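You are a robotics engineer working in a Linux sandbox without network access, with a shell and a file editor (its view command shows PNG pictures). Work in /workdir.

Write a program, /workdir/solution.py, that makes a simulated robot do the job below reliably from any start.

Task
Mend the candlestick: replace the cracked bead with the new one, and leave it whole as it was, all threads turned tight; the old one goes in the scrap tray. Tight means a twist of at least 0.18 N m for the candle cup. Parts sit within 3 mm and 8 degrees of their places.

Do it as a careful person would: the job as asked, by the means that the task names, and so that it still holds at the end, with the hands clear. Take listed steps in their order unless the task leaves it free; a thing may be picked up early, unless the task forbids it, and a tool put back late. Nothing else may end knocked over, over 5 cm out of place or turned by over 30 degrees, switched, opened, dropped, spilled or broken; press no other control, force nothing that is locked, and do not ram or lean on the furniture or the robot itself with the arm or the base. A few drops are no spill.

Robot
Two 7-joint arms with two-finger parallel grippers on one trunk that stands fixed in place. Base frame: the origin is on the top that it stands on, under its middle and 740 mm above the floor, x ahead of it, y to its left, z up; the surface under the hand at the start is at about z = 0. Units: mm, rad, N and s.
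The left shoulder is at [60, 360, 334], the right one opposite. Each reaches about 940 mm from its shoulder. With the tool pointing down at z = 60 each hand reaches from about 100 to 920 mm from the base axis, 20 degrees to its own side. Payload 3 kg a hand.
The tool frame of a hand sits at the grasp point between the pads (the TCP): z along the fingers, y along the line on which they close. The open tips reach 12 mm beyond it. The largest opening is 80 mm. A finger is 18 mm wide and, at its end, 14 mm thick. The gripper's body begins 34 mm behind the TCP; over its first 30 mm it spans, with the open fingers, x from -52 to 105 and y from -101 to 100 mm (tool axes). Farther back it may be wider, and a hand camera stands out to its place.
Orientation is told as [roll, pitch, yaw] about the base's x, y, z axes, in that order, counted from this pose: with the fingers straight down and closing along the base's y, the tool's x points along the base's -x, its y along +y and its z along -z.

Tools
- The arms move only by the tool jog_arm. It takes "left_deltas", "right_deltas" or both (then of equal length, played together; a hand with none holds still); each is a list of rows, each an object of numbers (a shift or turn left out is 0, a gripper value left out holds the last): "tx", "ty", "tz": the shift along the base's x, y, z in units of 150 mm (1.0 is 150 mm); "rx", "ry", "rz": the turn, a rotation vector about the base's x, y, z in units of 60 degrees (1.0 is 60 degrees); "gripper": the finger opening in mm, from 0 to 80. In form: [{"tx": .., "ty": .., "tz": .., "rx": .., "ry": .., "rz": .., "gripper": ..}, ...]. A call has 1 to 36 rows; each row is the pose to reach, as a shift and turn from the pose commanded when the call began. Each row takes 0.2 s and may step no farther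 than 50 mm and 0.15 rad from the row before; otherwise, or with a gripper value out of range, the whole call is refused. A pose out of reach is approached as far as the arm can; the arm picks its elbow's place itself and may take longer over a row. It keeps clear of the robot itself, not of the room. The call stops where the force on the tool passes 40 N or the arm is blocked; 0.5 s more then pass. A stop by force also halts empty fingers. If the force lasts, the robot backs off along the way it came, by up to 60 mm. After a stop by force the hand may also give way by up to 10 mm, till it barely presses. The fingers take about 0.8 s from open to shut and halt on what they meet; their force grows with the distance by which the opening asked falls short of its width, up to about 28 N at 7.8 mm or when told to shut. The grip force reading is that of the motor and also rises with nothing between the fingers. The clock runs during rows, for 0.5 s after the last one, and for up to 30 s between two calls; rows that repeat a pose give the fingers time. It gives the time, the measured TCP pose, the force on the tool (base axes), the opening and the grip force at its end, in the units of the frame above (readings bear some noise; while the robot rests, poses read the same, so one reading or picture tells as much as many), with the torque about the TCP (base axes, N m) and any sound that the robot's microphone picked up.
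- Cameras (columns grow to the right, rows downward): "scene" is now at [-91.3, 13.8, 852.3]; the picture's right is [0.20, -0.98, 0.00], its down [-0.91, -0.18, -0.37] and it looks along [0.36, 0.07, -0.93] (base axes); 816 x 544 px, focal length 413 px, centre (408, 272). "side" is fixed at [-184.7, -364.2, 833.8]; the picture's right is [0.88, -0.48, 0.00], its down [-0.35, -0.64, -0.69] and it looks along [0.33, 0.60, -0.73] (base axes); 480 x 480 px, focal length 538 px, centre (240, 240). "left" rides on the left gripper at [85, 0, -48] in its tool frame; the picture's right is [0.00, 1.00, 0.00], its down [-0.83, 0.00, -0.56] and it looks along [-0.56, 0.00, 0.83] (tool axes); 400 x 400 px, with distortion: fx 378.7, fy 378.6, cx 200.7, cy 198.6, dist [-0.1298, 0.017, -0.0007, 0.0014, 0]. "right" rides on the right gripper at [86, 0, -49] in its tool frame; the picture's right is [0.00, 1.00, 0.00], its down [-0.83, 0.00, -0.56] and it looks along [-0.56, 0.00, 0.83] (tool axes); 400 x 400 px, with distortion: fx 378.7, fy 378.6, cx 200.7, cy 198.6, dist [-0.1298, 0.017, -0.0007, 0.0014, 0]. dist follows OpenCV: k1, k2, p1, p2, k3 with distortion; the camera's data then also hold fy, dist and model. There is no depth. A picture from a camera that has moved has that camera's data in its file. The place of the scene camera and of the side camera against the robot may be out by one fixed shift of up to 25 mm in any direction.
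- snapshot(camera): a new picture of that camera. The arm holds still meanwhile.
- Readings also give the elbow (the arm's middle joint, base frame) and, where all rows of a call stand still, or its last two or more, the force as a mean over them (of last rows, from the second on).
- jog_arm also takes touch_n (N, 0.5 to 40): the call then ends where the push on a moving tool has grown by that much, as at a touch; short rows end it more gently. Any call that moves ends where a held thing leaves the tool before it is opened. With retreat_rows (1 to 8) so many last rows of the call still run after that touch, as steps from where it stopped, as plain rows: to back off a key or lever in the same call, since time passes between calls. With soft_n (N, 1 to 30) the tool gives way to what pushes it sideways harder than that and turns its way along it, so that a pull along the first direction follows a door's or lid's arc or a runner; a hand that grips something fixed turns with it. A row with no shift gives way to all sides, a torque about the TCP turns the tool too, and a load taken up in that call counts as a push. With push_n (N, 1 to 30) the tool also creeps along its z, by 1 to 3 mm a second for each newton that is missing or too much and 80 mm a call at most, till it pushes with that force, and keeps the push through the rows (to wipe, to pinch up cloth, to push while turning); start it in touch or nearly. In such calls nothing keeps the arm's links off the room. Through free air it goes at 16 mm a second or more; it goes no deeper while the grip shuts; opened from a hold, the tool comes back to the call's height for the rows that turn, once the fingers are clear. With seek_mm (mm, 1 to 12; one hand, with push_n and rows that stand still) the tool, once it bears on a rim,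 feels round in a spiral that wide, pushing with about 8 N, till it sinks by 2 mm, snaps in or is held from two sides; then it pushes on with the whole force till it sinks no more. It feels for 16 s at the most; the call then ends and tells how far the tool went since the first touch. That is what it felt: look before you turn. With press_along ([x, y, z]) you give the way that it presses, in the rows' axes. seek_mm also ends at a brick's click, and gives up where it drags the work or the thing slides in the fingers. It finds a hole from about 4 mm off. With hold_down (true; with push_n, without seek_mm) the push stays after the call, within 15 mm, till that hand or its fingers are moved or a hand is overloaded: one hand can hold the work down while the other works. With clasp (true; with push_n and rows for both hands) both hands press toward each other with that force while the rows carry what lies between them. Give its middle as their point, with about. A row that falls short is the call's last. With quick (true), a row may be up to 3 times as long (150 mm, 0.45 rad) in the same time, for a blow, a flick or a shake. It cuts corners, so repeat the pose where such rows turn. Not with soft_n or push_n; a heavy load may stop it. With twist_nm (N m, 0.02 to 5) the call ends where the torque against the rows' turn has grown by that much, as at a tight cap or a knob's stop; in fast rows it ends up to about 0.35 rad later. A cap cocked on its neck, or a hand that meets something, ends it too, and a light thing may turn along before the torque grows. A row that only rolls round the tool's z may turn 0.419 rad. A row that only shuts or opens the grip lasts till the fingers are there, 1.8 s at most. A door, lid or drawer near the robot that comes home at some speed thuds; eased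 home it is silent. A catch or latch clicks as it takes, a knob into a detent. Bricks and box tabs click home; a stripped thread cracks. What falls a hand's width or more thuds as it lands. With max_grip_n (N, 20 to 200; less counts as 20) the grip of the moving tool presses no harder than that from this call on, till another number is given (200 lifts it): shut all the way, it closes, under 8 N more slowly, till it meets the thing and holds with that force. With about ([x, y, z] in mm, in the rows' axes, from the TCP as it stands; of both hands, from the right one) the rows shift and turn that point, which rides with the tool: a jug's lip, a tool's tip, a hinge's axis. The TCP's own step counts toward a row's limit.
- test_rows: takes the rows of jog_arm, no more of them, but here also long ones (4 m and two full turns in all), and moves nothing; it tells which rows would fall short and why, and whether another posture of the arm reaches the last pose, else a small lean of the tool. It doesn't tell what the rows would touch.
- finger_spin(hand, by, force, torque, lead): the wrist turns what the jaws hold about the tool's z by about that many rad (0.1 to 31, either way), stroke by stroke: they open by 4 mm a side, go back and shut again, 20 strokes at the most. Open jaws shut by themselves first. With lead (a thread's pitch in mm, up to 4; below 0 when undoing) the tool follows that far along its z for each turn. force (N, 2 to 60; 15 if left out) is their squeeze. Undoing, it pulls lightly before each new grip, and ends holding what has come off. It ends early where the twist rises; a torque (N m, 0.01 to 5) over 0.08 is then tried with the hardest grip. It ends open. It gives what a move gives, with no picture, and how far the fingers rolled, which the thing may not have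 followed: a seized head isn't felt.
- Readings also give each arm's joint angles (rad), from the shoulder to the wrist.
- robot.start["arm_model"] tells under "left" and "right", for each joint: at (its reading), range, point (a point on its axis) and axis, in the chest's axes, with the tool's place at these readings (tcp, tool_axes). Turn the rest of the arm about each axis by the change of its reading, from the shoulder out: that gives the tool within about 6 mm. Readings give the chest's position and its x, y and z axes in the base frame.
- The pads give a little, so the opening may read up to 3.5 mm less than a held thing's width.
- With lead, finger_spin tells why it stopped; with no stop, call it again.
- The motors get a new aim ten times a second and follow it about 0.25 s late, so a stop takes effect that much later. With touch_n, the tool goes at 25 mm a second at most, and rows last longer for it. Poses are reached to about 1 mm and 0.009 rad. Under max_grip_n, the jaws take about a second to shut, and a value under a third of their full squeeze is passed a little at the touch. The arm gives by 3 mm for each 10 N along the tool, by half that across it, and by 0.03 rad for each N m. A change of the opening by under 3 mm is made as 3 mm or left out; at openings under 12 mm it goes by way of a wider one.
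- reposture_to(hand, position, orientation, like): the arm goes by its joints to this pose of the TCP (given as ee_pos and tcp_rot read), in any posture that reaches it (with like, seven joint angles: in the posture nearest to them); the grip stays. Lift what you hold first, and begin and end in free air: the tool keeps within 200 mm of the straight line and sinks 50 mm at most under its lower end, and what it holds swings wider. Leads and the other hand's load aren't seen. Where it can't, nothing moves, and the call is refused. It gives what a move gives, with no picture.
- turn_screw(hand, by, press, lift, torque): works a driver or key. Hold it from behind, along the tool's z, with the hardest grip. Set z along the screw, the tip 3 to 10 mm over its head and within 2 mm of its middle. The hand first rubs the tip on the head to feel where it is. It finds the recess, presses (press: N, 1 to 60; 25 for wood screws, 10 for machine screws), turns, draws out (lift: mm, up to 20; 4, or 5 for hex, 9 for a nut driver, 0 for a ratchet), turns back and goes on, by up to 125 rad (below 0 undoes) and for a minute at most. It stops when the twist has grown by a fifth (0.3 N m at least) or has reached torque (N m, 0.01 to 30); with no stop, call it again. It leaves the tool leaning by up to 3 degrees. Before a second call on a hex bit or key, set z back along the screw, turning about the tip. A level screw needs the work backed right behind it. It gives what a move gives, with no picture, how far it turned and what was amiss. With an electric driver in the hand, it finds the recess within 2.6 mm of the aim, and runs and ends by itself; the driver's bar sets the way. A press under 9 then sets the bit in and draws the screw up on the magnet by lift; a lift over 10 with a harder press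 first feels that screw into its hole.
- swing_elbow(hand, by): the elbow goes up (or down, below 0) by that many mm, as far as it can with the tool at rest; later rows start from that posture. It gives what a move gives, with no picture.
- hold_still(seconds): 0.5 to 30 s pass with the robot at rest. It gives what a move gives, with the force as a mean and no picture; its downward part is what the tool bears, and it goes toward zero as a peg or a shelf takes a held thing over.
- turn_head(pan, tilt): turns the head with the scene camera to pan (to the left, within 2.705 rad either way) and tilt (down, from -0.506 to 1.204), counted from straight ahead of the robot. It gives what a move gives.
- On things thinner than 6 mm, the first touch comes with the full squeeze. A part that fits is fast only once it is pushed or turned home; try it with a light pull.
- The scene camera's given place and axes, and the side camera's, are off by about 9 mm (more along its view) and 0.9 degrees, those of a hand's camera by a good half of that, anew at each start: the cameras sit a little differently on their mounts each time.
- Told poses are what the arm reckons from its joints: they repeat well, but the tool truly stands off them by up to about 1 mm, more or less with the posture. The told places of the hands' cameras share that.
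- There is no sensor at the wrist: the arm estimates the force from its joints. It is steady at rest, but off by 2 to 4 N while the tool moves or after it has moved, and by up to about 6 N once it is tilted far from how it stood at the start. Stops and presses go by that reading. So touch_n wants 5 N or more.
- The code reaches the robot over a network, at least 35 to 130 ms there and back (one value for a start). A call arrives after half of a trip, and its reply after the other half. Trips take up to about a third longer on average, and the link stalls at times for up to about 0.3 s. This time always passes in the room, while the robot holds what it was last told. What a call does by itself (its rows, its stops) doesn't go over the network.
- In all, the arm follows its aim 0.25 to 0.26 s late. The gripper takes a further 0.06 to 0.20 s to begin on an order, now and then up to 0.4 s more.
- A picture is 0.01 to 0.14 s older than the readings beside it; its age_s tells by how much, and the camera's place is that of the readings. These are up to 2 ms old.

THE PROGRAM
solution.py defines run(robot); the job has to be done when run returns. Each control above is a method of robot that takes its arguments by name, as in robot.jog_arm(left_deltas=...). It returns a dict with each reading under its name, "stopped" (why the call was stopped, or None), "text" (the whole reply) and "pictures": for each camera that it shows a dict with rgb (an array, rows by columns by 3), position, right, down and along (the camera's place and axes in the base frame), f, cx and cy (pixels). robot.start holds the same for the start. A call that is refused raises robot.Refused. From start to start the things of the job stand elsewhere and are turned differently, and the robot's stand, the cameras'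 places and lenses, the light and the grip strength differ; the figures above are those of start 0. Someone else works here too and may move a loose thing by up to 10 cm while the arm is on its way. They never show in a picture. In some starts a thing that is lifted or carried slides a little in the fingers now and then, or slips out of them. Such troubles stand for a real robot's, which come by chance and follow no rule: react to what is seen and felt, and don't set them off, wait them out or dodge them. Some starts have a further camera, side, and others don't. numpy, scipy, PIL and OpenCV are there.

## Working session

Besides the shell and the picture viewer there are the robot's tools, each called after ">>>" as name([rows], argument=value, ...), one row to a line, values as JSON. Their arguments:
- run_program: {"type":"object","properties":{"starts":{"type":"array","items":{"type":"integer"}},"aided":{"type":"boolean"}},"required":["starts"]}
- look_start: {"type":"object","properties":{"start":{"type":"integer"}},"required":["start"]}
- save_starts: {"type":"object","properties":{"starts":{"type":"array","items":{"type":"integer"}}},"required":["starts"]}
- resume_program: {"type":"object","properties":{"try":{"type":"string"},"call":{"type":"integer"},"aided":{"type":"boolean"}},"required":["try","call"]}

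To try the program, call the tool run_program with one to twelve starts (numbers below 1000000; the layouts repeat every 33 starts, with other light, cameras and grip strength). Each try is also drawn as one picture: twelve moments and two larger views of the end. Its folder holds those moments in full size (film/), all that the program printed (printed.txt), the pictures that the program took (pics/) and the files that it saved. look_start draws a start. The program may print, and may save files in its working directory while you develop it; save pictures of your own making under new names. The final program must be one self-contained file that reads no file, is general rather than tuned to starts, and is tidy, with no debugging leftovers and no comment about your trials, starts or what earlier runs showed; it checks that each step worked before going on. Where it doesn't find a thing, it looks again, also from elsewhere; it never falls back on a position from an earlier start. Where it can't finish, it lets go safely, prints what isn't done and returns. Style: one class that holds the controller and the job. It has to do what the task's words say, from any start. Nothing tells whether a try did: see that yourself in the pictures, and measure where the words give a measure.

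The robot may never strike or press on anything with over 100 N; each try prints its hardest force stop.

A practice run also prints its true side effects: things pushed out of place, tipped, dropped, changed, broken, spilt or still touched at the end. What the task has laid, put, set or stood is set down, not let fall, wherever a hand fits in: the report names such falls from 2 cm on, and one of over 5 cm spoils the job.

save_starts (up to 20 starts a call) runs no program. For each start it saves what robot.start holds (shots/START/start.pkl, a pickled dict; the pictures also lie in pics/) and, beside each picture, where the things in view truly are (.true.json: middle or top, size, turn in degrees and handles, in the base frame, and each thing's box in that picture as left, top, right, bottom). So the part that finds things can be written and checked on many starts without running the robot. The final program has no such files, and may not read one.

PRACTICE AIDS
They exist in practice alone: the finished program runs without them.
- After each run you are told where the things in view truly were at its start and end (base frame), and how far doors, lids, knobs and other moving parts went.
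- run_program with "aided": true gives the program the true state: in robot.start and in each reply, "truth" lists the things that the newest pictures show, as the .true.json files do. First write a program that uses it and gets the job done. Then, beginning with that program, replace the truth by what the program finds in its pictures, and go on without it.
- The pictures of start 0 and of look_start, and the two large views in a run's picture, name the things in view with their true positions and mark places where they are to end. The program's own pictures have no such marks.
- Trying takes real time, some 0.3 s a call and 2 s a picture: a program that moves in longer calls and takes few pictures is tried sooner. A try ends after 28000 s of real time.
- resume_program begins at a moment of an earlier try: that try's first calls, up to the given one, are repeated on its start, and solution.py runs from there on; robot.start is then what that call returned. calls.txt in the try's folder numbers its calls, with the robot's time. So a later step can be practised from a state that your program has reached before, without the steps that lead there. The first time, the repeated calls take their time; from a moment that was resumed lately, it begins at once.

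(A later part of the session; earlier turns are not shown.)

```bash
cd /workdir; cat src/a1_head.py src/a2_shapes.py src/b_plan.py
```

```text
"""Mend the candlestick: swap its cracked bead for the new one and screw the cup tight again.

Lengths are in mm and angles in rad, in the robot's base frame unless said otherwise.
"""
import math
from operator import itemgetter

import cv2
import numpy as np
from scipy.optimize import least_squares
from scipy.spatial.distance import cdist
from scipy.spatial.transform import Rotation

first = itemgetter(0)

HANDS = ("right", "left")
UP = np.array([0.0, 0.0, 1.0])
DOWN = np.diag([-1.0, 1.0, -1.0])

# The arms: joints turn about z and y in turn, each a link's offset from the one before.
SHOULDER = {"left": np.array([60.0, 360, 334]), "right": np.array([60.0, -360, 334])}
SENSE = {"left": np.array([-1.0, 1, -1, 1, -1, 1, -1]), "right": np.ones(7)}
LINKS = np.array([[0, 0, 0], [0, 0, 0], [0, 0, 0], [82.5, 0, 316], [-82.5, 0, 384], [0, 0, 0], [-88, 0, 207]])
EFFORT = np.array([1.0, 1.5, 1.0, 1.5, 0.6, 0.6, 0.35])
ELBOW_BEND = 0.9

# The posture of an idle arm, and how it changes as the shoulder turns under the resting hand.
REST = np.array([0, -0.37, -0.49, 2.35, 0, 1.78, 0])
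SWIVEL = np.array([1, 0.17, -1.13, -0.1, 0, 0.29, 0])

# Balls that cover the right arm (link, x, y, z, radius), of which the left is the mirror image,
# and a hand (x, y, z, radius in the tool frame).
ARM = np.array([
    (0, 0, -82, -20, 58), (0, -10, -30, -45, 60), (1, 0, 80, 15, 60), (1, 0, 30, 50, 60), (1, 0, 0, 130, 58),
    (1, 0, 0, 200, 58), (2, 0, 0, 250, 55), (2, 45, 30, 290, 55), (2, 82, 55, 316, 56),
    (3, 0, -55, 0, 56), (3, -45, -30, 35, 55), (3, -82, 0, 75, 57), (4, 0, 0, -240, 57), (4, 0, 35, -185, 50),
    (4, 0, 75, -135, 38), (4, 0, 85, -90, 38), (4, 0, 88, -50, 40), (4, 0, 82, 0, 50), (4, 0, 30, 0, 50),
    (5, 0, 0, 0, 48), (5, -45, 0, 0, 48), (5, -88, 0, -32, 50), (5, -88, 0, 20, 46), (6, 0, 0, -137, 46),
    (6, 0, -50, -128, 26), (6, 0, -74, -126, 25), (6, 0, 60, -96, 12), (6, 0, 88, -96, 14)])
PALM = np.array(
    [(0, y, -50, 17) for y in (-86, -58, -29, 0, 29, 58, 86)] + [(0, y, -80, 21) for y in (-81, -41, 0, 41, 81)]
    + [(0, 0, -105, 32), (-40, 0, -58, 16), (-40, 0, -76, 16), (42, 0, -85, 9), (60, 0, -77, 9)]
    + [(x, 0, z, 14) for x in (82, 96) for z in (-52, -69)], float)
FINGER = np.array([(0, 7, 3, 9), (0, 9, -11, 12), (0, 12, -25, 14)], float)

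# How far from the TCP a part's middle may lie for the pads to hold it (tool axes).
PADS = np.array([6.5, 5, 9.5])

# Upright prisms (x, y, yaw, half length, half width, rounding, foot, top): the robot's stand, the
# arms' plates and the bounds of the room that the arms keep to.
STAND = [(0, 0, 0, 0, 0, 50, 0, 46), (0, 0, 0, 0, 0, 42, 46, 92), (-21, 0, 0, 90, 20, 6, 91, 106)]
FIXED = np.array(
    STAND + [(19, y, 0, 83, 65, 30, 0, 25) for y in (-360, 360)]
    + [(x, 0, 0, 1000, 2000, 0, 0, top) for x, top in ((1550, 2000), (-1290, 2000), (-1110, 290))]
    + [(0, y, 0, 2000, 1000, 0, 0, 220) for y in (-1520, 1520)])

# Balls that cover the mast, the head and the arms' pedestals, and how far a hand has to keep from the robot.
TRUNK = np.array(
    [(-8 - 152 * t, 0, 110 + 740 * t, 20) for t in np.linspace(0, 1, 24)] + [(-140, 0, 860, 110)]
    + [ball for side in (-1, 1) for ball in [(23, 348 * side, 47, 86), (63, 351 * side, 102, 86)]
       + [(60, 358 * side, z, 60) for z in (165, 200, 235, 270)]])
BERTH = 12

# What the arms keep above until the table has been seen.
UNSEEN = (380, 0, 0, 230, 520, 0, 0, 270)

# The hand's camera and its line of sight, in the tool frame.
LENS, SIGHT = np.array([86.0, 0, -49]), np.array([-0.56, 0, 0.83])

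# The parts: radius, height, height of the middle on the whole candlestick, width between the
# fingers, where the middle lies in the tool frame when held, the lean of the tool that keeps the
# palm clear of the rod, and by how much that lean may be missed.
PARTS = {
    "large": dict(radius=23, height=42, seat=51),
    "cracked": dict(radius=20, height=36, seat=90, width=40, hold=(2, 0, 1.5), lean=0.7, askew=0.2),
    "new": dict(radius=20, height=36, seat=90, width=40, hold=(3.5, 0, 2), lean=0.7, askew=0.2),
    "flat": dict(radius=22, height=19, seat=117.5, width=44, hold=(-1, 0, 2.4), lean=0.7, askew=0.2),
    "small": dict(radius=17, height=26, seat=140, width=34, hold=(0, 0, 1.2), lean=0.7, askew=0.2),
    "cup": dict(radius=18, height=40, seat=173, width=30, hold=(0, 0, 6), lean=0.0, askew=0.06),
}

# The tilts in which a fallen part may lie, and how far off them.
CUP_TILTS, BEAD_TILTS = ((1.465, np.pi), 1e-4), ((0.5, 0.95, 1.5), 0.3)

NAMES = {"stick": "the candlestick", "tray": "the scrap tray", "cup": "the candle cup",
         **{name: f"the {name} bead" for name in ("cracked", "new", "flat", "small")}}
FOUND = ("large", "cracked", "flat", "small", "cup")
MENDED = ("large", "new", "flat", "small", "cup")

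# The height of the rod's tip, the turns and the depth of the cup's thread, and the twist asked (N m).
ROD_TOP = 162
THREAD = 3
TIGHT = 0.18

# The tray (half length, half width, height, floor) and the standing leaflet (half length, half depth, height).
TRAY = (60, 50, 24, 4)
LEAFLET = (210, 96, 265)

# The middle of the table's near part, and the middle and radius of the search for the leaflet.
MIDDLE = np.array([170.0, 0, 0])
LEAFLET_SITE = (np.array([450.0, 50, 0]), 300)

# The turns, leans and sideways tips of the tool to choose from, and the leans in which it can work at the table.
YAWS = np.arange(24) * np.pi / 12
LEANS = np.array([-0.55, -0.4, -0.2, 0, 0.35, 0.55, 0.7, 0.85, 0.95, 1.05])
TIPS = (-0.22, -0.11, 0.0, 0.11, 0.22)
TABLE_LEANS = (-0.45, 0.9)

# How far before a part the tool stops to look, and how high a travelling hand keeps.
BACK_OFF, CRUISE = 60, 45
MOST_STEPS, MOST_TROUBLES = 200, 30

# Shapes as convex pieces turned on a lathe (radius and height about the middle), and the rings
# on their ends (radius, height, shade inside, least cosine of the view from which they show).
SHAPES = {name: [[(PARTS[name]["radius"] * math.cos(a), PARTS[name]["height"] / 2 * math.sin(a) / math.sin(arc))
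                  for a in np.linspace(-arc, arc, 21)]]
          for name, arc in dict(large=1.15, cracked=1.12, new=1.12, flat=1.0, small=0.96).items()}
SHAPES["cup"] = [[(9.5, -20), (9.5, -14)], [(9.5, -14), (15, -8), (15, 16)], [(15, 16), (18, 20)]]
SHAPES["foot"] = [[(51, 0), (52, 2), (52, 11), (47, 16)]]
RINGS = {name: [(radius, end * (part["height"] / 2 - depth), None, 0.4) for end in (1, -1)
                for radius, depth in ((3.55, 0.7), (4.35, 0))] for name, part in PARTS.items()}
RINGS["cup"] = [(11.5, 20, "dark", 0.25)]
RINGS["rod"] = [(2.2, ROD_TOP, "bright", 0.97)]

# Colours as stretches in the plane of log(red / green) and log(blue / green), and their spread.
TABLE_COLOUR = np.array([0.265, -0.225])
COLOURS = {
    "large": ((-0.45, 0.0), (-1.8, 0.1), 0.17),
    "cracked": ((0.55, 0.25), (1.5, 0.6), 0.13),
    "new": ((0.55, 0.25), (1.5, 0.6), 0.13),
    "flat": ((0.04, -0.16), (0.09, -0.36), 0.055),
    "small": ((0.3, 0.4), (0.55, 1.2), 0.15),
    "cup": ((0.35, -0.75), (0.55, -1.6), 0.22),
    "tray": ((0.7, 0.0), (1.7, -0.2), 0.1),
    "paper": ((0.0, -0.03), (0.04, -0.11), 0.05),
    "table": ((0.21, -0.15), (0.31, -0.26), 0.05),
}


class Mender:
    """Holds the controller (kinematics, planning, moves, vision) and the job."""

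    def __init__(self, robot):
        self.robot = robot
        self.now = robot.start
        self.limits = np.array(robot.start["arm_model"]["right"]["range"])
        self.limits[3, 0] = ELBOW_BEND
        self.rng = np.random.default_rng(0)
        self.hand = HANDS[0]
        self.commanded = self.pose()
        self.cast = {}
        self.mount = {camera: np.zeros(6) for camera in (*HANDS, "scene")}
        self.overview = None
        self.surveyed = None
        self.calibrated = set()
        self.stick = None
        self.tray = None
        self.leaflet = None
        self.stack = list(FOUND)
        self.loose = {}
        self.held = None
        self.width = 0.0
        self.gauged = 0.0
        self.lost = []
        self.blanks = []
        self.shunned = []
        self.awkward = {hand: np.zeros((0, 7)) for hand in HANDS}
        self.entered = []
        self.misses = 0
        self.troubles = 0
        self.swap = False
        self.wound = THREAD * 2 * np.pi + 0.7
        self.seat = None
        self.twists = []
        self.scrapped = False
        self.tight = False

    # ------------------------------------------------------------------ kinematics

    @staticmethod
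    def spin(axis, angle):
        """Rotation matrices about the x, y or z axis (0, 1, 2) for any array of angles."""
        angle = np.asarray(angle, float)
        turn = np.zeros(angle.shape + (3, 3))
        i, j = (axis + 1) % 3, (axis + 2) % 3
        turn[..., axis, axis] = 1
        turn[..., i, i] = turn[..., j, j] = np.cos(angle)
        turn[..., j, i] = np.sin(angle)
        turn[..., i, j] = -np.sin(angle)
        return turn

    def aim(self, yaw, lean):
        """The tool's axes with the fingers down, leant so that the camera rises, then turned."""
        return self.spin(2, yaw) @ self.spin(1, lean) @ DOWN

    def chain(self, joints, hand=None):
        """Places and axes of an arm's seven links; the last is the tool."""
        hand = hand or self.hand
        joints = np.asarray(joints, float) * SENSE[hand]
        turn = np.broadcast_to(np.eye(3), joints.shape[:-1] + (3, 3))
        place, places, turns = SHOULDER[hand], [], []
        for k in range(7):
            place = place + turn @ LINKS[k]
            turn = turn @ self.spin(1 if k % 2 else 2, joints[..., k])
            places.append(place)
            turns.append(turn)
        return np.stack(places, -2), np.stack(turns, -3)

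    def slack(self, joints):
        """How far the postures are from the nearest joint limit."""
        return np.minimum(joints - self.limits[:, 0], self.limits[:, 1] - joints).min(-1)

    def postures(self, place, turn):
        """Postures that reach a pose, one for each of many angles of the last joint."""
        q7 = np.linspace(*self.limits[6], 72) * SENSE[self.hand][6]
        wrist = turn @ self.spin(2, -q7)
        span = place - wrist @ LINKS[6] - SHOULDER[self.hand]
        upper, fore = np.linalg.norm(LINKS[3:5], axis=1)
        straight = math.atan2(LINKS[3, 0], LINKS[3, 2]) - math.atan2(LINKS[4, 0], LINKS[4, 2])
        found = []
        with np.errstate(invalid="ignore", divide="ignore"):
            q4 = straight + np.arccos(((span ** 2).sum(1) - upper ** 2 - fore ** 2) / (2 * upper * fore))
            in_fore = self.spin(1, -q4) @ LINKS[3] + LINKS[4]
            in_wrist = np.einsum("nij,ni->nj", wrist, span)
            roll = np.arcsin(-in_wrist[:, 1] / in_fore[:, 0])
            for q5 in (roll, np.pi - roll):
                q6 = np.arctan2(in_fore[:, 0] * np.cos(q5), in_fore[:, 2]) - np.arctan2(in_wrist[:, 0], in_wrist[:, 2])
                arm = wrist @ self.spin(1, -q6) @ self.spin(2, -q5) @ self.spin(1, -q4)
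                for s in (1, -1):
                    q1 = np.arctan2(s * arm[:, 1, 2], s * arm[:, 0, 2])
                    q3 = np.arctan2(s * arm[:, 2, 1], -s * arm[:, 2, 0])
                    found.append(np.stack([q1, s * np.arccos(arm[:, 2, 2]), q3, q4, q5, q6, q7], 1))
        middle = self.limits.mean(1)
        found = (np.concatenate(found) * SENSE[self.hand] - middle + np.pi) % (2 * np.pi) - np.pi + middle
        return found[self.slack(found) > 0]

    def follow(self, joints, place, turn):
        """The postures in which short straight moves to these poses end."""
        for _ in range(2):
            places, turns = self.chain(joints)
            axes = np.stack([turns[..., k, :, 1 if k % 2 else 2] for k in range(7)], -2) * SENSE[self.hand][:, None]
            rates = np.concatenate([np.cross(axes, places[..., 6:, :] - places) / 300, axes], -1)
            twist = np.cross(turns[..., 6, :, :], turn, axis=-2).sum(-1) / 2
            error = np.concatenate([(place - places[..., 6, :]) / 300, twist], -1)
            square = np.swapaxes(rates, -1, -2) @ rates + 1e-5 * np.eye(6)
            joints = joints + (rates @ np.linalg.solve(square, error[..., None]))[..., 0]
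        return joints

    # ------------------------------------------------------------------ room around the arms

    def obstacles(self, spare=None):
        """Prisms and balls that this arm must keep off; spare names a part that it may touch."""
        prisms = [*FIXED, UNSEEN] if self.overview is None else list(FIXED)
        if self.stick is not None:
            prisms += [(*self.stick[:2], 0, 0, 0, 52, 0, 22), (*self.stick[:2], 0, 0, 0, 30, 0, 30)]
            if spare not in self.stack:
                prisms.append((*self.stick[:2], 0, 0, 0, 3, 0, ROD_TOP))
                for name in self.stack:
                    part = PARTS[name]
                    prisms.append((*self.stick[:2], 0, 0, 0, part["radius"], 0, part["seat"] + part["height"] / 2))
        for name, (centre, _) in self.loose.items():
            if name != spare:
                prisms.append((*centre[:2], 0, 0, 0, PARTS[name]["radius"] + 2, 0, centre[2] + 20))
        if self.tray is not None:
            (x, y, yaw), (length, width, height, _) = self.tray, TRAY
            for u, v, a, b in ((length - 2, 0, 2, width), (2 - length, 0, 2, width),
                               (0, width - 2, length, 2), (0, 2 - width, length, 2)):
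                prisms.append((*([x, y] + self.spin(2, yaw)[:2, :2] @ [u, v]), yaw, a, b, 0, 0, height))
        if self.leaflet is not None:
            (length, depth, height), place = LEAFLET, self.leaflet_behind(spare)
            for t in np.arange(8) / 8:
                prisms.append((*place, length, depth * (1 - t), 10, 0, height * (t + 1 / 8) + 8))
        other = HANDS[1 - HANDS.index(self.hand)]
        places, turns = self.chain(self.joints(other), other)
        balls = np.r_[self.arm_balls(places, turns, other), self.hand_balls(places[6], turns[6], 80)]
        return np.array(prisms, np.float32), np.r_[TRUNK, balls]

    def leaflet_behind(self, name):
        """The leaflet's place, set back by as much of its margin as a part that lies against it shows to be free."""
        middle, yaw = np.array(self.leaflet[:2]), self.leaflet[2]
        if name in self.loose:
            axes = self.spin(2, yaw)[:2, :2]
            along, across = (self.loose[name][0][:2] - middle) @ axes
            if abs(along) < LEAFLET[0] + 10:
                middle -= axes[:, 1] * np.sign(across) * np.clip(LEAFLET[1] + 35 - abs(across), 0, 35)
        return (*middle, yaw)

    def arm_balls(self, places, turns, hand=None):
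        """Balls that cover an arm whose links stand so."""
        link, offsets = ARM[:, 0], ARM[:, 1:4] * [1, SENSE[hand or self.hand][0], 1]
        centres = places[..., link, :] + np.einsum("...nij,nj->...ni", turns[..., link, :, :], offsets)
        return np.concatenate([centres, np.broadcast_to(ARM[:, 4:], centres.shape[:-1] + (1,))], -1)
< truncated lines 293-306 >
..., k, None].astype(np.float32) for k in range(3))
        x, y, cos, sin = x - prisms[:, 0], y - prisms[:, 1], np.cos(prisms[:, 2]), np.sin(prisms[:, 2])

        def corner(a, b):
            return np.hypot(np.maximum(a, 0), np.maximum(b, 0)) + np.minimum(np.maximum(a, b), 0)

        side = corner(abs(x * cos + y * sin) - prisms[:, 3], abs(y * cos - x * sin) - prisms[:, 4]) - prisms[:, 5]
        solid = corner(side, np.maximum(prisms[:, 6] - z, z - prisms[:, 7]))
        solid[..., :len(STAND)] -= 0.7 * berth
        round_ = (cdist(balls[..., :3].reshape(-1, 3), others[:, :3]) - others[:, 3]).min(1) - berth
        return np.minimum(solid.min(-1), round_.reshape(balls.shape[:-1])) - balls[..., 3]

    def arm_room(self, joints, obstacles):
        """The least distance of the arm's links from the obstacles, the table and each other."""
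        places, turns = self.chain(joints)
        arm = self.arm_balls(places, turns)
        palm = self.hand_balls(places[..., 6, :], turns[..., 6, :, :], 80)[..., :len(PALM), :]
        moving = arm[..., 5:, :]
        room = np.minimum(self.gaps(moving, obstacles, 2), moving[..., 2] - moving[..., 3]).min(-1)
        for near, far, give in ((arm[..., :7, :], arm[..., 14:, :], -2), (arm[..., :7, :], palm, -4),
                                (arm[..., 12:18, :], palm[..., [0, 6, 7, 11, 18, 20], :], 15)):
            between = near[..., :, None, :] - far[..., None, :, :]
            apart = np.linalg.norm(between[..., :3], axis=-1) - near[..., :, None, 3] - far[..., None, :, 3]
            room = np.minimum(room, apart.min((-1, -2)) + give)
        return room

    def rooms(self, joints, obstacles):
        """The room of a travelling arm, the hand's height over the cruising level, and each hand ball's room."""
        places, turns = self.chain(joints)
        load = PARTS[self.held[0]]["radius"] + 10 if self.held else 0
        balls = self.hand_balls(places[..., 6, :], turns[..., 6, :, :], self.reading("opening"), load)
        height = (balls[..., 2] - balls[..., 3]).min(-1) - CRUISE
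        whole = np.stack([self.arm_room(joints, obstacles), height], -1)
        return np.concatenate([whole, self.gaps(balls, obstacles)], -1)

    # ------------------------------------------------------------------ planning

    def ways(self, places, turns, spare=None, opening=80, extra=0.0):
        """Rate the ways in which an arm can follow one of several paths of the tool.

        places and turns hold one path to a row, extra a cost for each path. Gives a list of
        (cost, row, first posture), the best first.
        """
        turns = np.broadcast_to(turns, places.shape + (3,))
        obstacles = self.obstacles(spare)
        balls = self.hand_balls(places, turns, opening)[..., :-1, :]
        palm = balls[..., :len(PALM), :]
        palm[..., 3] += 2
        room = np.minimum(self.gaps(balls, obstacles).min((1, 2)), (palm[..., 2] - palm[..., 3]).min((1, 2)))
        found = [(row, q) for row in np.flatnonzero(room > 2) for q in self.postures(places[row, 0], turns[row, 0])]
        if not found:
            return []
        rows, begin = (np.array(column) for column in zip(*found))
        here = self.joints()
        cost = (np.broadcast_to(extra, room.shape) + 6 / room.clip(2, 40))[rows]
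        cost = cost + 0.5 * np.linalg.norm((begin - here) * EFFORT, axis=1) + 0.25 * (begin[:, [1, 2, 4]] ** 2).sum(1)
        cost += 3 * (abs(begin[:, 4]) > 1.8) + 3 * self.akin(begin, self.awkward[self.hand])
        joints, worst = begin, np.zeros(len(rows))
        for k in range(places.shape[1]):
            after = self.follow(joints, places[rows, k], turns[rows, k])
            slack, clear = self.slack(after), self.arm_room(after, obstacles)
            worst = np.maximum(worst, 0.3 / slack.clip(0.01, 0.5) + 40 / clear.clip(1, 70))
            keep = (slack > 0.04) & (clear > 12) & (abs(after - joints)[:, :6].max(1) < 0.35)
            rows, begin, cost, joints, worst = rows[keep], begin[keep], cost[keep], after[keep], worst[keep]
            if not len(rows):
                return []
        return [(cost[i] + worst[i], rows[i], begin[i]) for i in np.argsort(cost + worst)]

    def akin(self, postures, others):
        """For each posture, how many of the others are like it in their joints, plus how many in the tool's pose."""
        def tool(joints):
            places, turns = self.chain(joints)
            return np.c_[places[:, 6] / 40, turns[:, 6].reshape(-1, 9) / 0.3]

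        pairs = (postures / 0.55, others / 0.55), (tool(postures), tool(others))
        return sum(np.exp(-cdist(*pair, "sqeuclidean")).sum(1) for pair in pairs)

    def advance(self, begin, end, clear):
        """The share of each line from a posture in begin to one in end along which clear holds."""
        begin, end = np.broadcast_arrays(begin, end)
        step = 0.03 / (np.linalg.norm((end - begin) * EFFORT, axis=1) + 1e-6)
        done, going = np.zeros(len(begin)), np.arange(len(begin))
        while len(going):
            share = np.minimum(done[going, None] + step[going, None] * np.arange(1, 7), 1)
            passed = clear(begin[going, None] + share[..., None] * (end - begin)[going, None]).cumprod(1)
            done[going] = np.maximum(done[going], (share * passed).max(1))
            going = going[(passed[:, -1] > 0) & (share[:, -1] < 1)]
        return done

    def route(self, goal, barred):
        """Postures that lead to goal in straight lines of the joints, clear of things and of the barred postures.

        Random branches grow from both ends till two of them can be joined, with less room asked as time goes on.
        """
        ends, obstacles = np.array([self.joints(), goal]), self.obstacles()
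        at_ends, trees = self.rooms(ends, obstacles), [[[end]] for end in ends]

        def clear(joints):
            away = np.linalg.norm((joints[..., None, :] - ends) * EFFORT, axis=-1)
            needed = (at_ends - 2 + 40 * away[..., None]).min(-2).clip(None, asked)
            free = (self.rooms(joints, obstacles) > needed).all(-1)
            for posture in barred:
                free &= np.linalg.norm((joints - posture) * EFFORT, axis=-1) >= (away.min(-1) / 2).clip(None, 0.3)
            return free

        old = [0, 0]
        for asked in np.r_[25, np.arange(25, 10, -1), np.full(45, 10)]:
            tips = [np.array([branch[-1] for branch in tree]) for tree in trees]
            apart = cdist(tips[0] * EFFORT, tips[1] * EFFORT)
            apart += self.rng.uniform(size=apart.shape)
            pairs = {(i, apart[i].argmin()) for i in range(old[0], len(tips[0]))}
            pairs |= {(apart[:, j].argmin(), j) for j in range(old[1], len(tips[1]))}
            near, far = np.array(sorted(pairs), int).reshape(-1, 2).T
            joined = self.advance(tips[0][near], tips[1][far], clear) == 1
            paths = [trees[0][i] + trees[1][j][::-1] for i, j in zip(near[joined], far[joined])]
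            if paths:
                return self.shorten(min(paths, key=self.length), clear)
            old = [len(tree) for tree in trees]
            for tree, known in zip(trees, tips):
                tree += [tree[stem] + [tip] for stem, tip in self.sprouts(known, clear)]
        return []

    def sprouts(self, known, clear, count=16):
        """Random postures, mostly with the hand higher, that can be reached from known ones: (which, posture)."""
        places, turns = (values[:, 6] for values in self.chain(known))
        weights = np.exp(places[:, 2].clip(0, 330) / 300)
        stems = self.rng.choice(len(known), count, p=weights / weights.sum())
        shifts = self.rng.normal(0, 40, (count, 3)) + 60 * UP * (places[stems, 2:] < 300)
        aims = self.follow(known[stems], places[stems] + shifts, turns[stems])
        aims += self.rng.normal(0, 0.7, (count, 7)) * self.rng.uniform(size=(count, 1)) ** 2 / EFFORT
        aims = aims.clip(self.limits[:, 0] + 0.2, self.limits[:, 1] - 0.2)
        return [(stem, known[stem] + (1 if share == 1 else 0.8 * share) * (aim - known[stem]))
                for stem, aim, share in zip(stems, aims, self.advance(known[stems], aims, clear)) if share > 0.3]

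    @staticmethod
    def length(path):
        return np.linalg.norm(np.diff(path, axis=0) * EFFORT, axis=1).sum()

    def shorten(self, path, clear):
        """Cut the corners of a path of postures and draw it taut; gives it without its first."""
        kept = path[:1]
        while len(path) > 1:
            reached = self.advance(path[0], np.array(path[1:]), clear) == 1
            path = path[1 + np.flatnonzero(reached).max(initial=0):]
            kept.append(path[0])
        for k in [*range(1, len(kept) - 1)] * 4:
            before, via, after = kept[k - 1:k + 2]
            options = via + ((before + after) / 2 - via) * self.rng.uniform(-0.6, 1.2, (8, 7)).clip(0, 1)
            for end in (before, after):
                options = options[self.advance(end, options, clear) == 1]
            kept[k] = min([via, *options], key=lambda option: self.length([before, option, after]))
        return kept[1:]

    # ------------------------------------------------------------------ moves

    def reading(self, name, hand=None):
        return np.array(self.now[f"{hand or self.hand}_{name}"], float)

    def joints(self, hand=None):
        return self.reading("joint angles", hand)

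    def pose(self):
        return self.reading("ee_pos"), Rotation.from_euler("xyz", self.reading("tcp_rot")).as_matrix() @ DOWN

    def origin(self):
        """The pose from which rows count: the one last commanded, unless the tool didn't get there."""
        place, turn = self.pose()
        return self.commanded if np.linalg.norm(self.commanded[0] - place) < 2 else (place, turn)

    def jog(self, rows, **limits):
        """Play rows of (shift, turn vector); tells why the call was stopped, if it was."""
        keys, (place, turn) = ("tx", "ty", "tz", "rx", "ry", "rz"), self.origin()
        deltas = [dict(zip(keys, map(float, (*(shift / 150), *(twist * 3 / math.pi))))) for shift, twist in rows]
        self.now = self.robot.jog_arm(**{self.hand + "_deltas": deltas}, **limits)
        shift, twist = rows[-1]
        aimed = place + shift, Rotation.from_rotvec(twist).as_matrix() @ turn
        self.commanded = self.pose() if self.now["stopped"] else aimed
        return self.now["stopped"]

    def slide(self, place, turn=None, step=25.0, **limits):
        """Move the tool along a straight line, by step mm a row."""
        here, axes = self.origin()
        twist = np.zeros(3) if turn is None else Rotation.from_matrix(turn @ axes.T).as_rotvec()
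        count = min(36, math.ceil(max(np.linalg.norm(place - here) / step, np.linalg.norm(twist) / 0.12, 1)))
        return self.jog([((place - here) * t, twist * t) for t in np.arange(1, count + 1) / count], **limits)

    def reach(self, place, turn, step=25.0, **limits):
        """Slide to a pose; tells whether the tool got there."""
        for _ in range(2):
            if self.slide(place, turn, step, **limits):
                break
            if np.linalg.norm(place - self.pose()[0]) < 2:
                return True
        return False

    def roll(self, angle, step, pause=0, **limits):
        """Turn the upright tool about its own axis, anticlockwise as seen from above."""
        count = math.ceil(abs(angle) / step)
        twist = -angle * self.pose()[1][:, 2]
        return self.jog([(np.zeros(3), twist * max(k, 0) / count) for k in range(1 - pause, count + 1)], **limits)

    def grip(self, opening):
        self.now = self.robot.jog_arm(**{self.hand + "_deltas": [{"gripper": float(opening)}]})

    def back_away(self):
        """Shift the tool a little, to where the arm has the most room."""
        place, turn = self.pose()
        places = place + np.r_[self.ring(30, 0, 8), self.ring(21, 21, 8), [30 * UP]]
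        joints = self.follow(np.tile(self.joints(), (len(places), 1)), places, turn)
        room = self.rooms(joints, self.obstacles()).min(-1) - 100 * (self.slack(joints) < 0)
        self.slide(places[room.argmax()], step=10)

    def shun(self, joints):
        """Remember a posture that brought trouble, so that others are preferred."""
        self.awkward[self.hand] = np.r_[self.awkward[self.hand], [joints]]

    def hop(self, joints):
        """Go by the joints to a nearby posture; tells whether the robot would."""
        place, turn = (values[6] for values in self.chain(joints))
        try:
            self.now = self.robot.reposture_to(hand=self.hand, position=place.tolist(), like=joints.tolist(),
                                               orientation=Rotation.from_matrix(turn @ DOWN).as_euler("xyz").tolist())
        except self.robot.Refused:
            return False
        self.commanded = place, turn
        self.check(not self.now["stopped"], f"the arm was stopped on its way: {self.now['stopped']}")
        return True

    def travel(self, goal):
        """Take the arm to a posture, planning anew where it refuses a hop or strays; tells whether it got there."""
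        barred = []
        for _ in range(5):
            path = [self.joints(), *self.route(goal, barred)]
            hops = [joints for here, via in zip(path, path[1:])
                    for joints in np.linspace(here, via, 2 + int(abs((via - here) * EFFORT).max() / 0.9))[1:]]
            for joints in hops:
                if not self.hop(joints):
                    barred.append((self.joints() + joints) / 2)
                    self.back_away()
                    break
                if joints is hops[-1]:
                    return abs(self.chain(self.joints())[0] - self.chain(goal)[0]).max() < 30
                if abs(self.joints() - joints).max() > 0.15:
                    break
            if not hops:
                self.back_away()
            if not hops or len(barred) > 2:
                break
        return False

    def enter(self, ways):
        """Travel to the start of the best way that can be got to, and give its row."""
        tried = []
        for _, row, joints in ways:
            if len(tried) < 6 and all(abs(joints - other).max() > 0.4 for other in tried):
                if self.travel(joints):
                    self.entered = [joints]
                    return row
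                tried.append(joints)
                self.shun(joints)
        raise LookupError(f"the {self.hand} arm has no clear way there")

    @staticmethod
    def check(condition, trouble):
        if not condition:
            raise RuntimeError(trouble)

    def stand_by(self):
        """Hold the hand high at its own side, the narrow side of the shoulder toward the candlestick."""
        facing = 0.0
        if self.stick is not None:
            x, y, _ = self.stick - SHOULDER[self.hand]
            facing = math.atan2(y * SENSE[self.hand][0], x)
        self.enter((0, 0, REST + share * facing * SWIVEL) for share in (1, 0.6, 0))
```

```bash
cd /workdir; cat src/e_job.py
```

```text
    # ------------------------------------------------------------------ handling the parts

    @staticmethod
    def paths(places, turns, rise=0):
        """For each pose, the tool's path in along its own axis and then straight up by rise."""
        back = turns[:, :, 2] * BACK_OFF
        ups = [places + height * UP for height in np.linspace(0, rise, 4)[1:] if rise]
        return np.stack([places - back, places - back / 2, places, *ups], 1)

    @staticmethod
    def finger_drop(name, turns):
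        """How far the lowest corner of the fingers lies under the TCP when they stand around a part."""
        spread = PARTS[name]["width"] / 2 + 22
        return 9 * abs(turns[..., 2, 0]) + spread * abs(turns[..., 2, 1]) - 12 * turns[..., 2, 2]

    def grasp(self, name, centre, turns):
        """Where the TCP goes to take a part, high enough for the fingers to clear the table."""
        places = centre - turns @ PARTS[name]["hold"]
        lowest = TRAY[3] * self.in_tray(centre) + self.finger_drop(name, turns) + 1.3
        places[..., 2] = np.maximum(places[..., 2], lowest)
        return places

    def holding(self):
        return self.reading("opening") > 10

    def snug(self):
        """Whether the fingers stand as far apart as the held part is wide."""
        return -5 < self.reading("opening") - self.width < 1.5

    def seize(self, name, centre, axis, turn):
        """Go in from the look-out pose and shut the fingers on a part."""
        place = self.grasp(name, centre, turn)
        self.width = PARTS[name]["height" if name == "cup" and abs(axis @ turn[:, 1]) > 0.7 else "width"]
        self.grip(self.width + 16)
        self.slide(place - (BACK_OFF - 8) * turn[:, 2], turn)
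        if self.reach(place, turn, 6, touch_n=10):
            self.grip(0)
            here, axes = self.pose()
            self.held = name, (centre - here) @ axes * [1, 0, 1], axis @ axes
            self.gauged = self.reading("opening")
            if self.snug():
                return
        elif name in self.loose:
            self.doubt(name)
        self.let_go()
        raise RuntimeError(f"the fingers missed {NAMES[name]}")

    def let_go(self):
        """Open the fingers and draw them back along their own line."""
        self.grip(self.width + 14)
        self.held = None
        place, turn = self.pose()
        self.slide(place - BACK_OFF * turn[:, 2], step=15)

    def take_bead(self, name):
        """Lift the top bead off the rod."""
        part = PARTS[name]
        planned, turns = self.stick + part["seat"] * UP, self.aim(YAWS, part["lean"])
        rise = ROD_TOP + 12 + part["height"] / 2 - part["seat"]
        paths = self.paths(self.grasp(name, planned, turns), turns, rise)
        turn = turns[self.enter(self.ways(paths, turns[:, None], name, part["width"] + 16))]
        centre = self.sight_stick(self.view())
        if np.linalg.norm(centre - planned) > 6:
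            return
        self.seize(name, centre, UP, turn)
        self.stack.pop()
        self.check(not self.slide(self.pose()[0] + rise * UP, turn, 7), f"{NAMES[name]} didn't come off cleanly")

    def upper(self, name, along):
        """A part's axis in the tool frame; of a bead's two ends, the one that is easier to turn up."""
        easiest = UP @ self.aim(0, np.mean(TABLE_LEANS))
        return along if name == "cup" else np.where((along @ easiest)[..., None] < 0, -along, along)

    def grasps(self, name, yaws, tips, by):
        """Tool axes, tipped sideways by tips, that take a loose part by its width or height, and the ways to them."""
        part, (centre, axis) = PARTS[name], self.loose[name]
        leant = self.spin(0, np.array(tips)[:, None]) @ self.aim(0, LEANS)
        turns = (self.spin(2, yaws + math.atan2(axis[1], axis[0]))[:, None, None] @ leant).reshape(-1, 3, 3)
        places, along = self.grasp(name, centre, turns), self.upper(name, axis @ turns)
        askew = np.arccos((along @ (UP @ self.aim(0, part["lean"]))).clip(-1, 1))
        lean = np.arctan2(along[:, 0], -along[:, 2])
        costs = 12 * askew + 10 * (askew > part["askew"] - 0.03) + 40 * abs(lean - lean.clip(*TABLE_LEANS))
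        costs += 40 * (abs(along[:, 1]) - 0.2).clip(0)
        on_pads = (abs(np.einsum("ni,nij->nj", centre - places, turns)) < PADS).all(1)
        across = abs(along[:, 1])
        keep = on_pads & (across > 0.97 if by == "height" else across < (0.15 + max(tips) if name == "cup" else 0.75))
        turns, paths = turns[keep], self.paths(places[keep], turns[keep])
        return turns, self.ways(paths, turns[:, None], name, part[by] + 16, costs[keep])

    def pick(self, name, make_room=True):
        """Take up a loose part, as nearly as can be in the way that the rod needs, or a neighbour that hems it in."""
        (planned, axis), turns, ways = self.loose[name], None, []
        choices = [(YAWS, [0.0], "width"), (np.r_[YAWS, YAWS + YAWS[1] / 2], TIPS, "width")]
        for worn, choice in enumerate(choices + [(YAWS[[6, 18]], TIPS, "height")] * (name == "cup")):
            if not ways or self.akin(ways[0][2][None], self.awkward[self.hand]) > worn:
                others = self.grasps(name, *choice)
                turns, ways = others if others[1] else (turns, ways)
        if not ways and np.linalg.norm(self.sight_loose(self.watch(planned, 220, 0.7)[0], name)[0] - planned) > 2:
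            return
        for other, (centre, _) in self.loose.items():
            hems = other != name and np.linalg.norm(centre - planned) < 100 and not self.in_tray(centre)
            if not ways and make_room and hems:
                self.shunned += [planned, centre]
                self.pick(other, False)
                return
        turn = turns[self.enter(ways)]
        centre, seen = self.sight_loose(self.view(), name)
        if np.linalg.norm(centre - planned) > 6:
            return
        if (seen @ axis if name == "cup" else abs(seen @ axis)) < 0.97:
            self.shun(self.joints())
            return
        self.seize(name, centre, turn @ self.upper(name, seen @ turn), turn)
        del self.loose[name]
        if not self.fit_for_rod():
            self.shunned.append(centre)
        stopped = self.slide(self.pose()[0] - BACK_OFF * turn[:, 2], step=12)
        self.check(not stopped, f"{NAMES[name]} didn't come up cleanly")

    def uprights(self, yaws):
        """Tool axes that hold the part upright."""
        axis = self.held[2]
        level = self.aim(0, math.atan2(axis[0], -axis[2]))
        return self.spin(2, yaws) @ self.frame(level @ axis).T @ level

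    def landing(self, spot, turn):
        """Where the TCP stands when the held part rests at spot."""
        name, centre, axis = self.held
        place = self.resting(name, spot, turn @ axis) - turn @ centre
        place[2] = max(place[2], TRAY[3] * self.in_tray(spot) + self.finger_drop(name, turn) + 1.3)
        return place

    def carry(self, spots, costs):
        """Bring the held part over the best of some spots, as upright as can be; gives that spot and the tool's axes.

        A cup that can't be stood up is laid with its mouth toward the hand, from where the next grasp can do it.
        """
        (name, _, axis), yaws = self.held, YAWS[::2] if len(spots) > 3 else YAWS
        tilts = np.arccos((self.aim(0, LEANS) @ axis)[:, 2].clip(-1, 1))
        leans = LEANS[np.argsort(np.where((name == "cup") & (tilts > 0.4), 1 + abs(tilts - 1.9), tilts))]
        for turns in (self.uprights(yaws), *self.aim(yaws, leans[:, None])):
            places = np.array([self.landing(spot, turn) for spot in spots for turn in turns])
            turns, extra = np.tile(turns, (len(spots), 1, 1)), np.repeat(costs, len(yaws))
            ways = self.ways(self.paths(places, turns), turns[:, None], None, self.width + 14, extra)
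            if ways:
                break
        row = self.enter(ways)
        return spots[row // len(yaws)], turns[row]

    def set_down(self, spot, turn):
        """Lower the held part till it rests at spot, let go of it and see how it lies."""
        name = self.held[0]
        place = self.landing(spot, turn)
        if not self.slide(place - 9 * turn[:, 2] + 2 * UP, turn, 12, touch_n=14):
            self.slide(np.array([*place[:2], place[2] + 3]), turn, 5, touch_n=10)
            self.slide(place - 0.7 * UP, turn, 1.5, touch_n=6)
        self.check(self.holding(), f"{NAMES[name]} has left the fingers")
        if self.pose()[0][2] > place[2] + 12:
            self.slide(place - BACK_OFF * turn[:, 2], turn)
            self.doubt(name)
            raise RuntimeError(f"something is in the way of {NAMES[name]}")
        self.let_go()
        self.loose[name] = self.resting(name, spot, UP), UP
        self.sight_loose(self.view(), name)

    def bare(self, view, spots, radius):
        """Whether a picture shows nothing but the table's top and known things around each spot."""
        patch = np.concatenate([self.ring(radius * share, 0) for share in (0.3, 0.65, 1)])
        known = np.maximum(self.likeness(view, "table"), self.outlines(view, [], self.bodies())[1])
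        return (self.sample(known, self.project(view, spots[:, None] + patch)) > 0.15).mean(1) > 0.93

    def on_table(self, spots):
        """Whether spots lie between the arms and no farther out than what stands on the table, so within its edges."""
        farthest = max(thing[0] for thing in (self.stick, self.tray, self.leaflet) if thing is not None)
        return (spots[:, 0] >= 0) & (spots[:, 0] < max(farthest + 50, 130)) & (abs(spots[:, 1]) <= 330)

    def park(self):
        """Stand the held part on a free spot of the table."""
        spots = self.grid(MIDDLE + [40, 0, 0], 330, 30)[:, 0]
        spots = spots[self.on_table(spots)]
        balls = np.c_[spots + 20 * UP, np.zeros(len(spots))]
        room = self.gaps(balls, self.obstacles())
        free = (room > 45) & np.array([not self.in_tray(spot) for spot in spots])
        if "new" in self.loose:
            room = np.minimum(room, np.linalg.norm(spots - self.loose["new"][0], axis=1) - 50)
        costs = np.linalg.norm(spots - self.stick, axis=1) / 70 + 150 / room.clip(10, 90)
        costs += 400 / self.gaps(balls, (FIXED, TRUNK)).clip(30, 130) + 40 * ~self.bare(self.overview, spots, 50)
        for centre in self.shunned:
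            costs += 12 * np.exp(-((spots - centre)[:, :2] ** 2).sum(1) / 50 ** 2)
        best = []
        for i in np.argsort(costs):
            if free[i] and len(best) < 24 and (np.linalg.norm(spots[best] - spots[i], axis=1) > 40).all():
                best.append(i)
        self.check(best, "no spot of the table is free")
        spot, turn = self.carry(spots[best], costs[best])
        view = self.view()
        self.shunned.append(spot)
        if self.bare(view, spot[None], 26)[0]:
            self.sight_held(view)
            self.set_down(spot, turn)
            self.shunned.pop()
        else:
            for name in ["tray", *self.loose]:
                self.notice(view, name, spot, 100)

    def scrap(self):
        """Lay the cracked bead in the tray."""
        planned = np.array([*self.tray[:2], 0])
        shifts = np.array([[0.0, 0, 0], [22, 0, 0], [-22, 0, 0]]) @ self.spin(2, self.tray[2]).T
        spot, turn = self.carry(planned + shifts, np.array([0, 1.5, 1.5]))
        view = self.view()
        if not self.notice(view, "tray", planned, 130):
            self.miss("tray", planned)
        if np.linalg.norm(self.tray[:2] - planned[:2]) > 5:
            return
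        self.sight_held(view)
        self.set_down(spot + [*self.tray[:2], 0] - planned, turn)

    def fit_for_rod(self):
        """Whether the held part sits so that it can go on the rod; fingers that have closed further tell of a slide."""
        name, centre, axis = self.held
        firm = self.snug() and self.reading("opening") > self.gauged - 0.35
        if name == "cup" and abs(centre[2] - PARTS[name]["hold"][2]) > 2.5 + self.misses:
            return False
        return firm and axis @ (UP @ self.aim(0, PARTS[name]["lean"])) > math.cos(PARTS[name]["askew"])

    def over_rod(self, turn, gap):
        """Where the TCP stands when the held part's lower opening is gap over the rod's tip."""
        name, centre, axis = self.held
        return self.stick + (ROD_TOP + gap) * UP - turn @ (centre - axis * PARTS[name]["height"] / 2)

    def thread(self):
        """Bring the held part over the rod and lower it to its seat."""
        name, part, planned = self.held[0], PARTS[self.held[0]], self.stick
        depth = ROD_TOP + part["height"] / 2 - part["seat"] - THREAD * (name == "cup")
        turns = self.uprights(YAWS)
        hover = self.over_rod(turns, 10)
        aside = hover - 32 * turns[:, :, 0] * [1, 1, 0] / np.linalg.norm(turns[:, :2, 0], axis=1)[:, None]
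        descent = self.paths(self.over_rod(turns, -depth), turns, depth + 10)[:, ::-1]
        paths = np.concatenate([aside[:, None], descent], 1)
        self.enter(self.ways(paths, turns[:, None], self.stack[-1], self.width + 14))
        view = self.view()
        made_out = self.sight_held(view)
        self.sight_stick(view)
        if not (made_out and self.fit_for_rod()) or self.misses % 5 == 4:
            self.misses += 1
            return self.park()
        if np.linalg.norm(self.stick - planned) > 6:
            return None
        turn = self.pose()[1]
        turn = self.frame(turn @ self.held[2]).T @ turn
        across = turn[:, 1] if self.misses % 10 > 4 else np.cross(turn[:, 1], UP)
        tip = self.over_rod(turn, 0) + (0, 0, 0.9, -0.9, 0)[self.misses % 5] * across
        self.check(not self.slide(tip + 10 * UP, turn) and self.reach(tip + 3 * UP, turn), "can't get over the rod")
        self.slide(tip - min(depth + 1.5, 9) * UP, turn, 1.5, touch_n=12)
        for _ in range(3):
            if min(depth / 2, 5) < tip[2] - self.pose()[0][2] < depth - 1.5:
                self.slide(tip - depth * UP, turn, 5, touch_n=10)
        if tip[2] - self.pose()[0][2] < max(depth - 12, 4) and not (name == "cup" and self.lifts_stick()):
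            self.misses += 1
            self.slide(tip + 10 * UP, turn, 6)
            raise RuntimeError(f"{NAMES[name]} didn't go down the rod")
        self.check(self.snug(), f"{NAMES[name]} has slipped in the fingers")
        self.misses = 0
        self.let_go()
        if not self.joins_stack(self.view(), name):
            self.miss(name, self.stick)
        return None

    # ------------------------------------------------------------------ the cup's thread

    def strokes(self, angle):
        """The ways to turn the cup by angle, or by as much of it as the arm can, and that much."""
        place = self.stick + (PARTS["cup"]["seat"] + PARTS["cup"]["hold"][2]) * UP
        for span in angle * np.array([1, 2 / 3, 1 / 3]):
            angles = np.r_[0, 0, np.linspace(0, span, math.ceil(abs(span) / 0.4) + 1)]
            heights = np.r_[BACK_OFF, BACK_OFF / 2, angles[2:] * 0]
            paths = np.tile(place + heights[:, None] * UP, (len(YAWS), 1, 1))
            ways = self.ways(paths, self.aim(YAWS[:, None] + angles, 0.0), "cup", 50, 3 * abs(angle - span))
            if ways:
                break
        return ways, span

    def stroke(self, angle, step):
        """Take the cup and turn it by angle, or as far as the arm can, pressing the foot to the table.

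        Gives the cup's height before the stroke, or None where the candlestick had been moved.
        """
        planned, (ways, span) = self.stick, self.strokes(angle)
        turn = self.aim(YAWS[self.enter(ways)], 0.0)
        centre = self.sight_stick(self.view())
        if np.linalg.norm(self.stick - planned) > 6:
            return None
        self.seize("cup", centre, UP, turn)
        self.held = None
        if self.roll(span, step, 4, push_n=float(np.clip(0.42 * self.reading("grip_force"), 10, 14))):
            self.let_go()
            raise RuntimeError("the stroke on the cup was stopped")
        self.wound -= span
        return centre[2]

    def unscrew(self):
        """Turn the cup back by a stroke, and lift it off once its thread should have run out."""
        height = self.stroke(np.pi, 0.3) if self.seat else self.stroke(0.9, 0.08)
        if height is None:
            return
        self.seat = self.seat or height
        if self.wound > -1:
            self.let_go()
            return
        self.held = "cup", np.array(PARTS["cup"]["hold"], float), UP @ self.pose()[1]
        if self.lifts_stick():
            self.let_go()
            self.wound = np.pi
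            raise RuntimeError("the cup is still on its thread")
        self.stack.pop()
        self.wound = 0.0
        self.slide(self.pose()[0] + 18 * UP, step=8)

    def lifts_stick(self):
        """Lift the cup a little and see whether the candlestick comes along; if so, set it down again."""
        start, turn = self.pose()
        self.reach(start + 12 * UP, turn, 3)
        view, standing = self.view(), self.stick
        merits = []
        for self.stick in (standing + 10 * UP, standing):
            merits.append(self.fit_stick([view], self.stack[:4], (7, 4, 2.5))[1][:-1].sum())
        if merits[0] > merits[1]:
            self.slide(start, turn, 2, touch_n=10)
        return merits[0] > merits[1]

    def tighten(self):
        """Screw the cup on by a stroke, short and slow near its seat, and measure the twist."""
        left = THREAD * 2 * np.pi - self.wound
        short = 0.22 if self.twists and left < -0.5 else 0.45
        height = self.stroke(-min(left, np.pi), 0.3) if left > 0.5 else self.stroke(-short, 0.06)
        if height is None:
            return
        loaded = self.reading("moment")[2]
        self.grip(self.width + 14)
        twist = loaded - self.reading("moment")[2]
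        self.let_go()
        if left <= 0.5 and height > self.seat + 1.5 and twist < TIGHT:
            self.wound -= np.pi
        elif left <= 0.5 and twist > TIGHT:
            self.twists.append(twist)
        if len(self.twists) > 1 and sum(self.twists) > 2.75 * TIGHT:
            self.twists.pop(0)
            self.check(self.sight_stick(self.view())[2] < self.seat + 1.5, "the cup isn't down on its seat")
            self.tight = True

    # ------------------------------------------------------------------ the job

    def next_step(self):
        """Do what the state of the work calls for."""
        if self.held and not self.holding():
            self.lost.insert(0, self.held[0])
            self.let_go()
        if "cracked" in self.loose:
            self.scrapped = self.in_tray(self.loose["cracked"][0], 15)
        due = MENDED[len(self.stack)] if self.scrapped and len(self.stack) < len(MENDED) else None
        if self.overview is None:
            self.survey()
        elif self.swap and self.held:
            self.park()
        elif self.swap:
            self.take_over(HANDS[1 - HANDS.index(self.hand)])
        elif "stick" in self.lost:
            self.search("stick")
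        elif self.hand not in self.calibrated:
            self.calibrate()
        elif self.lost:
            self.search(self.lost[0])
        elif self.held and self.held[0] == "cracked":
            self.scrap()
        elif self.held and self.held[0] == due and self.fit_for_rod():
            self.thread()
        elif self.held:
            self.park()
        elif "cracked" in self.stack and self.stack[-1] == "cup":
            self.unscrew()
        elif "cracked" in self.stack:
            self.take_bead(self.stack[-1])
        elif not self.scrapped:
            self.pick("cracked")
        elif due:
            self.pick(due)
        else:
            self.tighten()

    def attempt(self, step):
        """Run a step, and learn from its trouble if it has any."""
        self.entered = []
        try:
            step()
        except (RuntimeError, LookupError, ValueError, cv2.error, self.robot.Refused) as trouble:
            print(f"Trouble: {trouble}.")
            self.troubles += 1
            for joints in self.entered:
                self.shun(joints)
            self.swap = self.swap or isinstance(trouble, LookupError) or self.troubles % 8 == 0

    def lay_aside(self):
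        """Lower the held part straight down till it touches something, and let go of it."""
        place, turn = self.pose()
        self.slide(self.landing(place * [1, 1, 0], turn) * UP + place * [1, 1, 0], turn, touch_n=8)
        self.let_go()

    def run(self):
        """Work till the cup is tight or nothing helps, then empty the hand, draw back and tell how things stand."""
        for _ in range(MOST_STEPS):
            if not self.tight and self.troubles < MOST_TROUBLES:
                self.attempt(self.next_step)
        for step in (self.park, self.park, self.lay_aside):
            if self.held and self.holding():
                self.attempt(step)
        self.held = None
        self.attempt(self.stand_by)
        undone = [f"{NAMES[name]} isn't on the rod" for name in MENDED if name not in self.stack]
        undone += ["the cracked bead isn't in the tray"] * (not self.scrapped)
        undone += ["the cup isn't tight"] * (not self.tight)
        print(f"Not done: {'; '.join(undone)}." if undone else "The candlestick is mended.")


def run(robot):
    Mender(robot).run()
```

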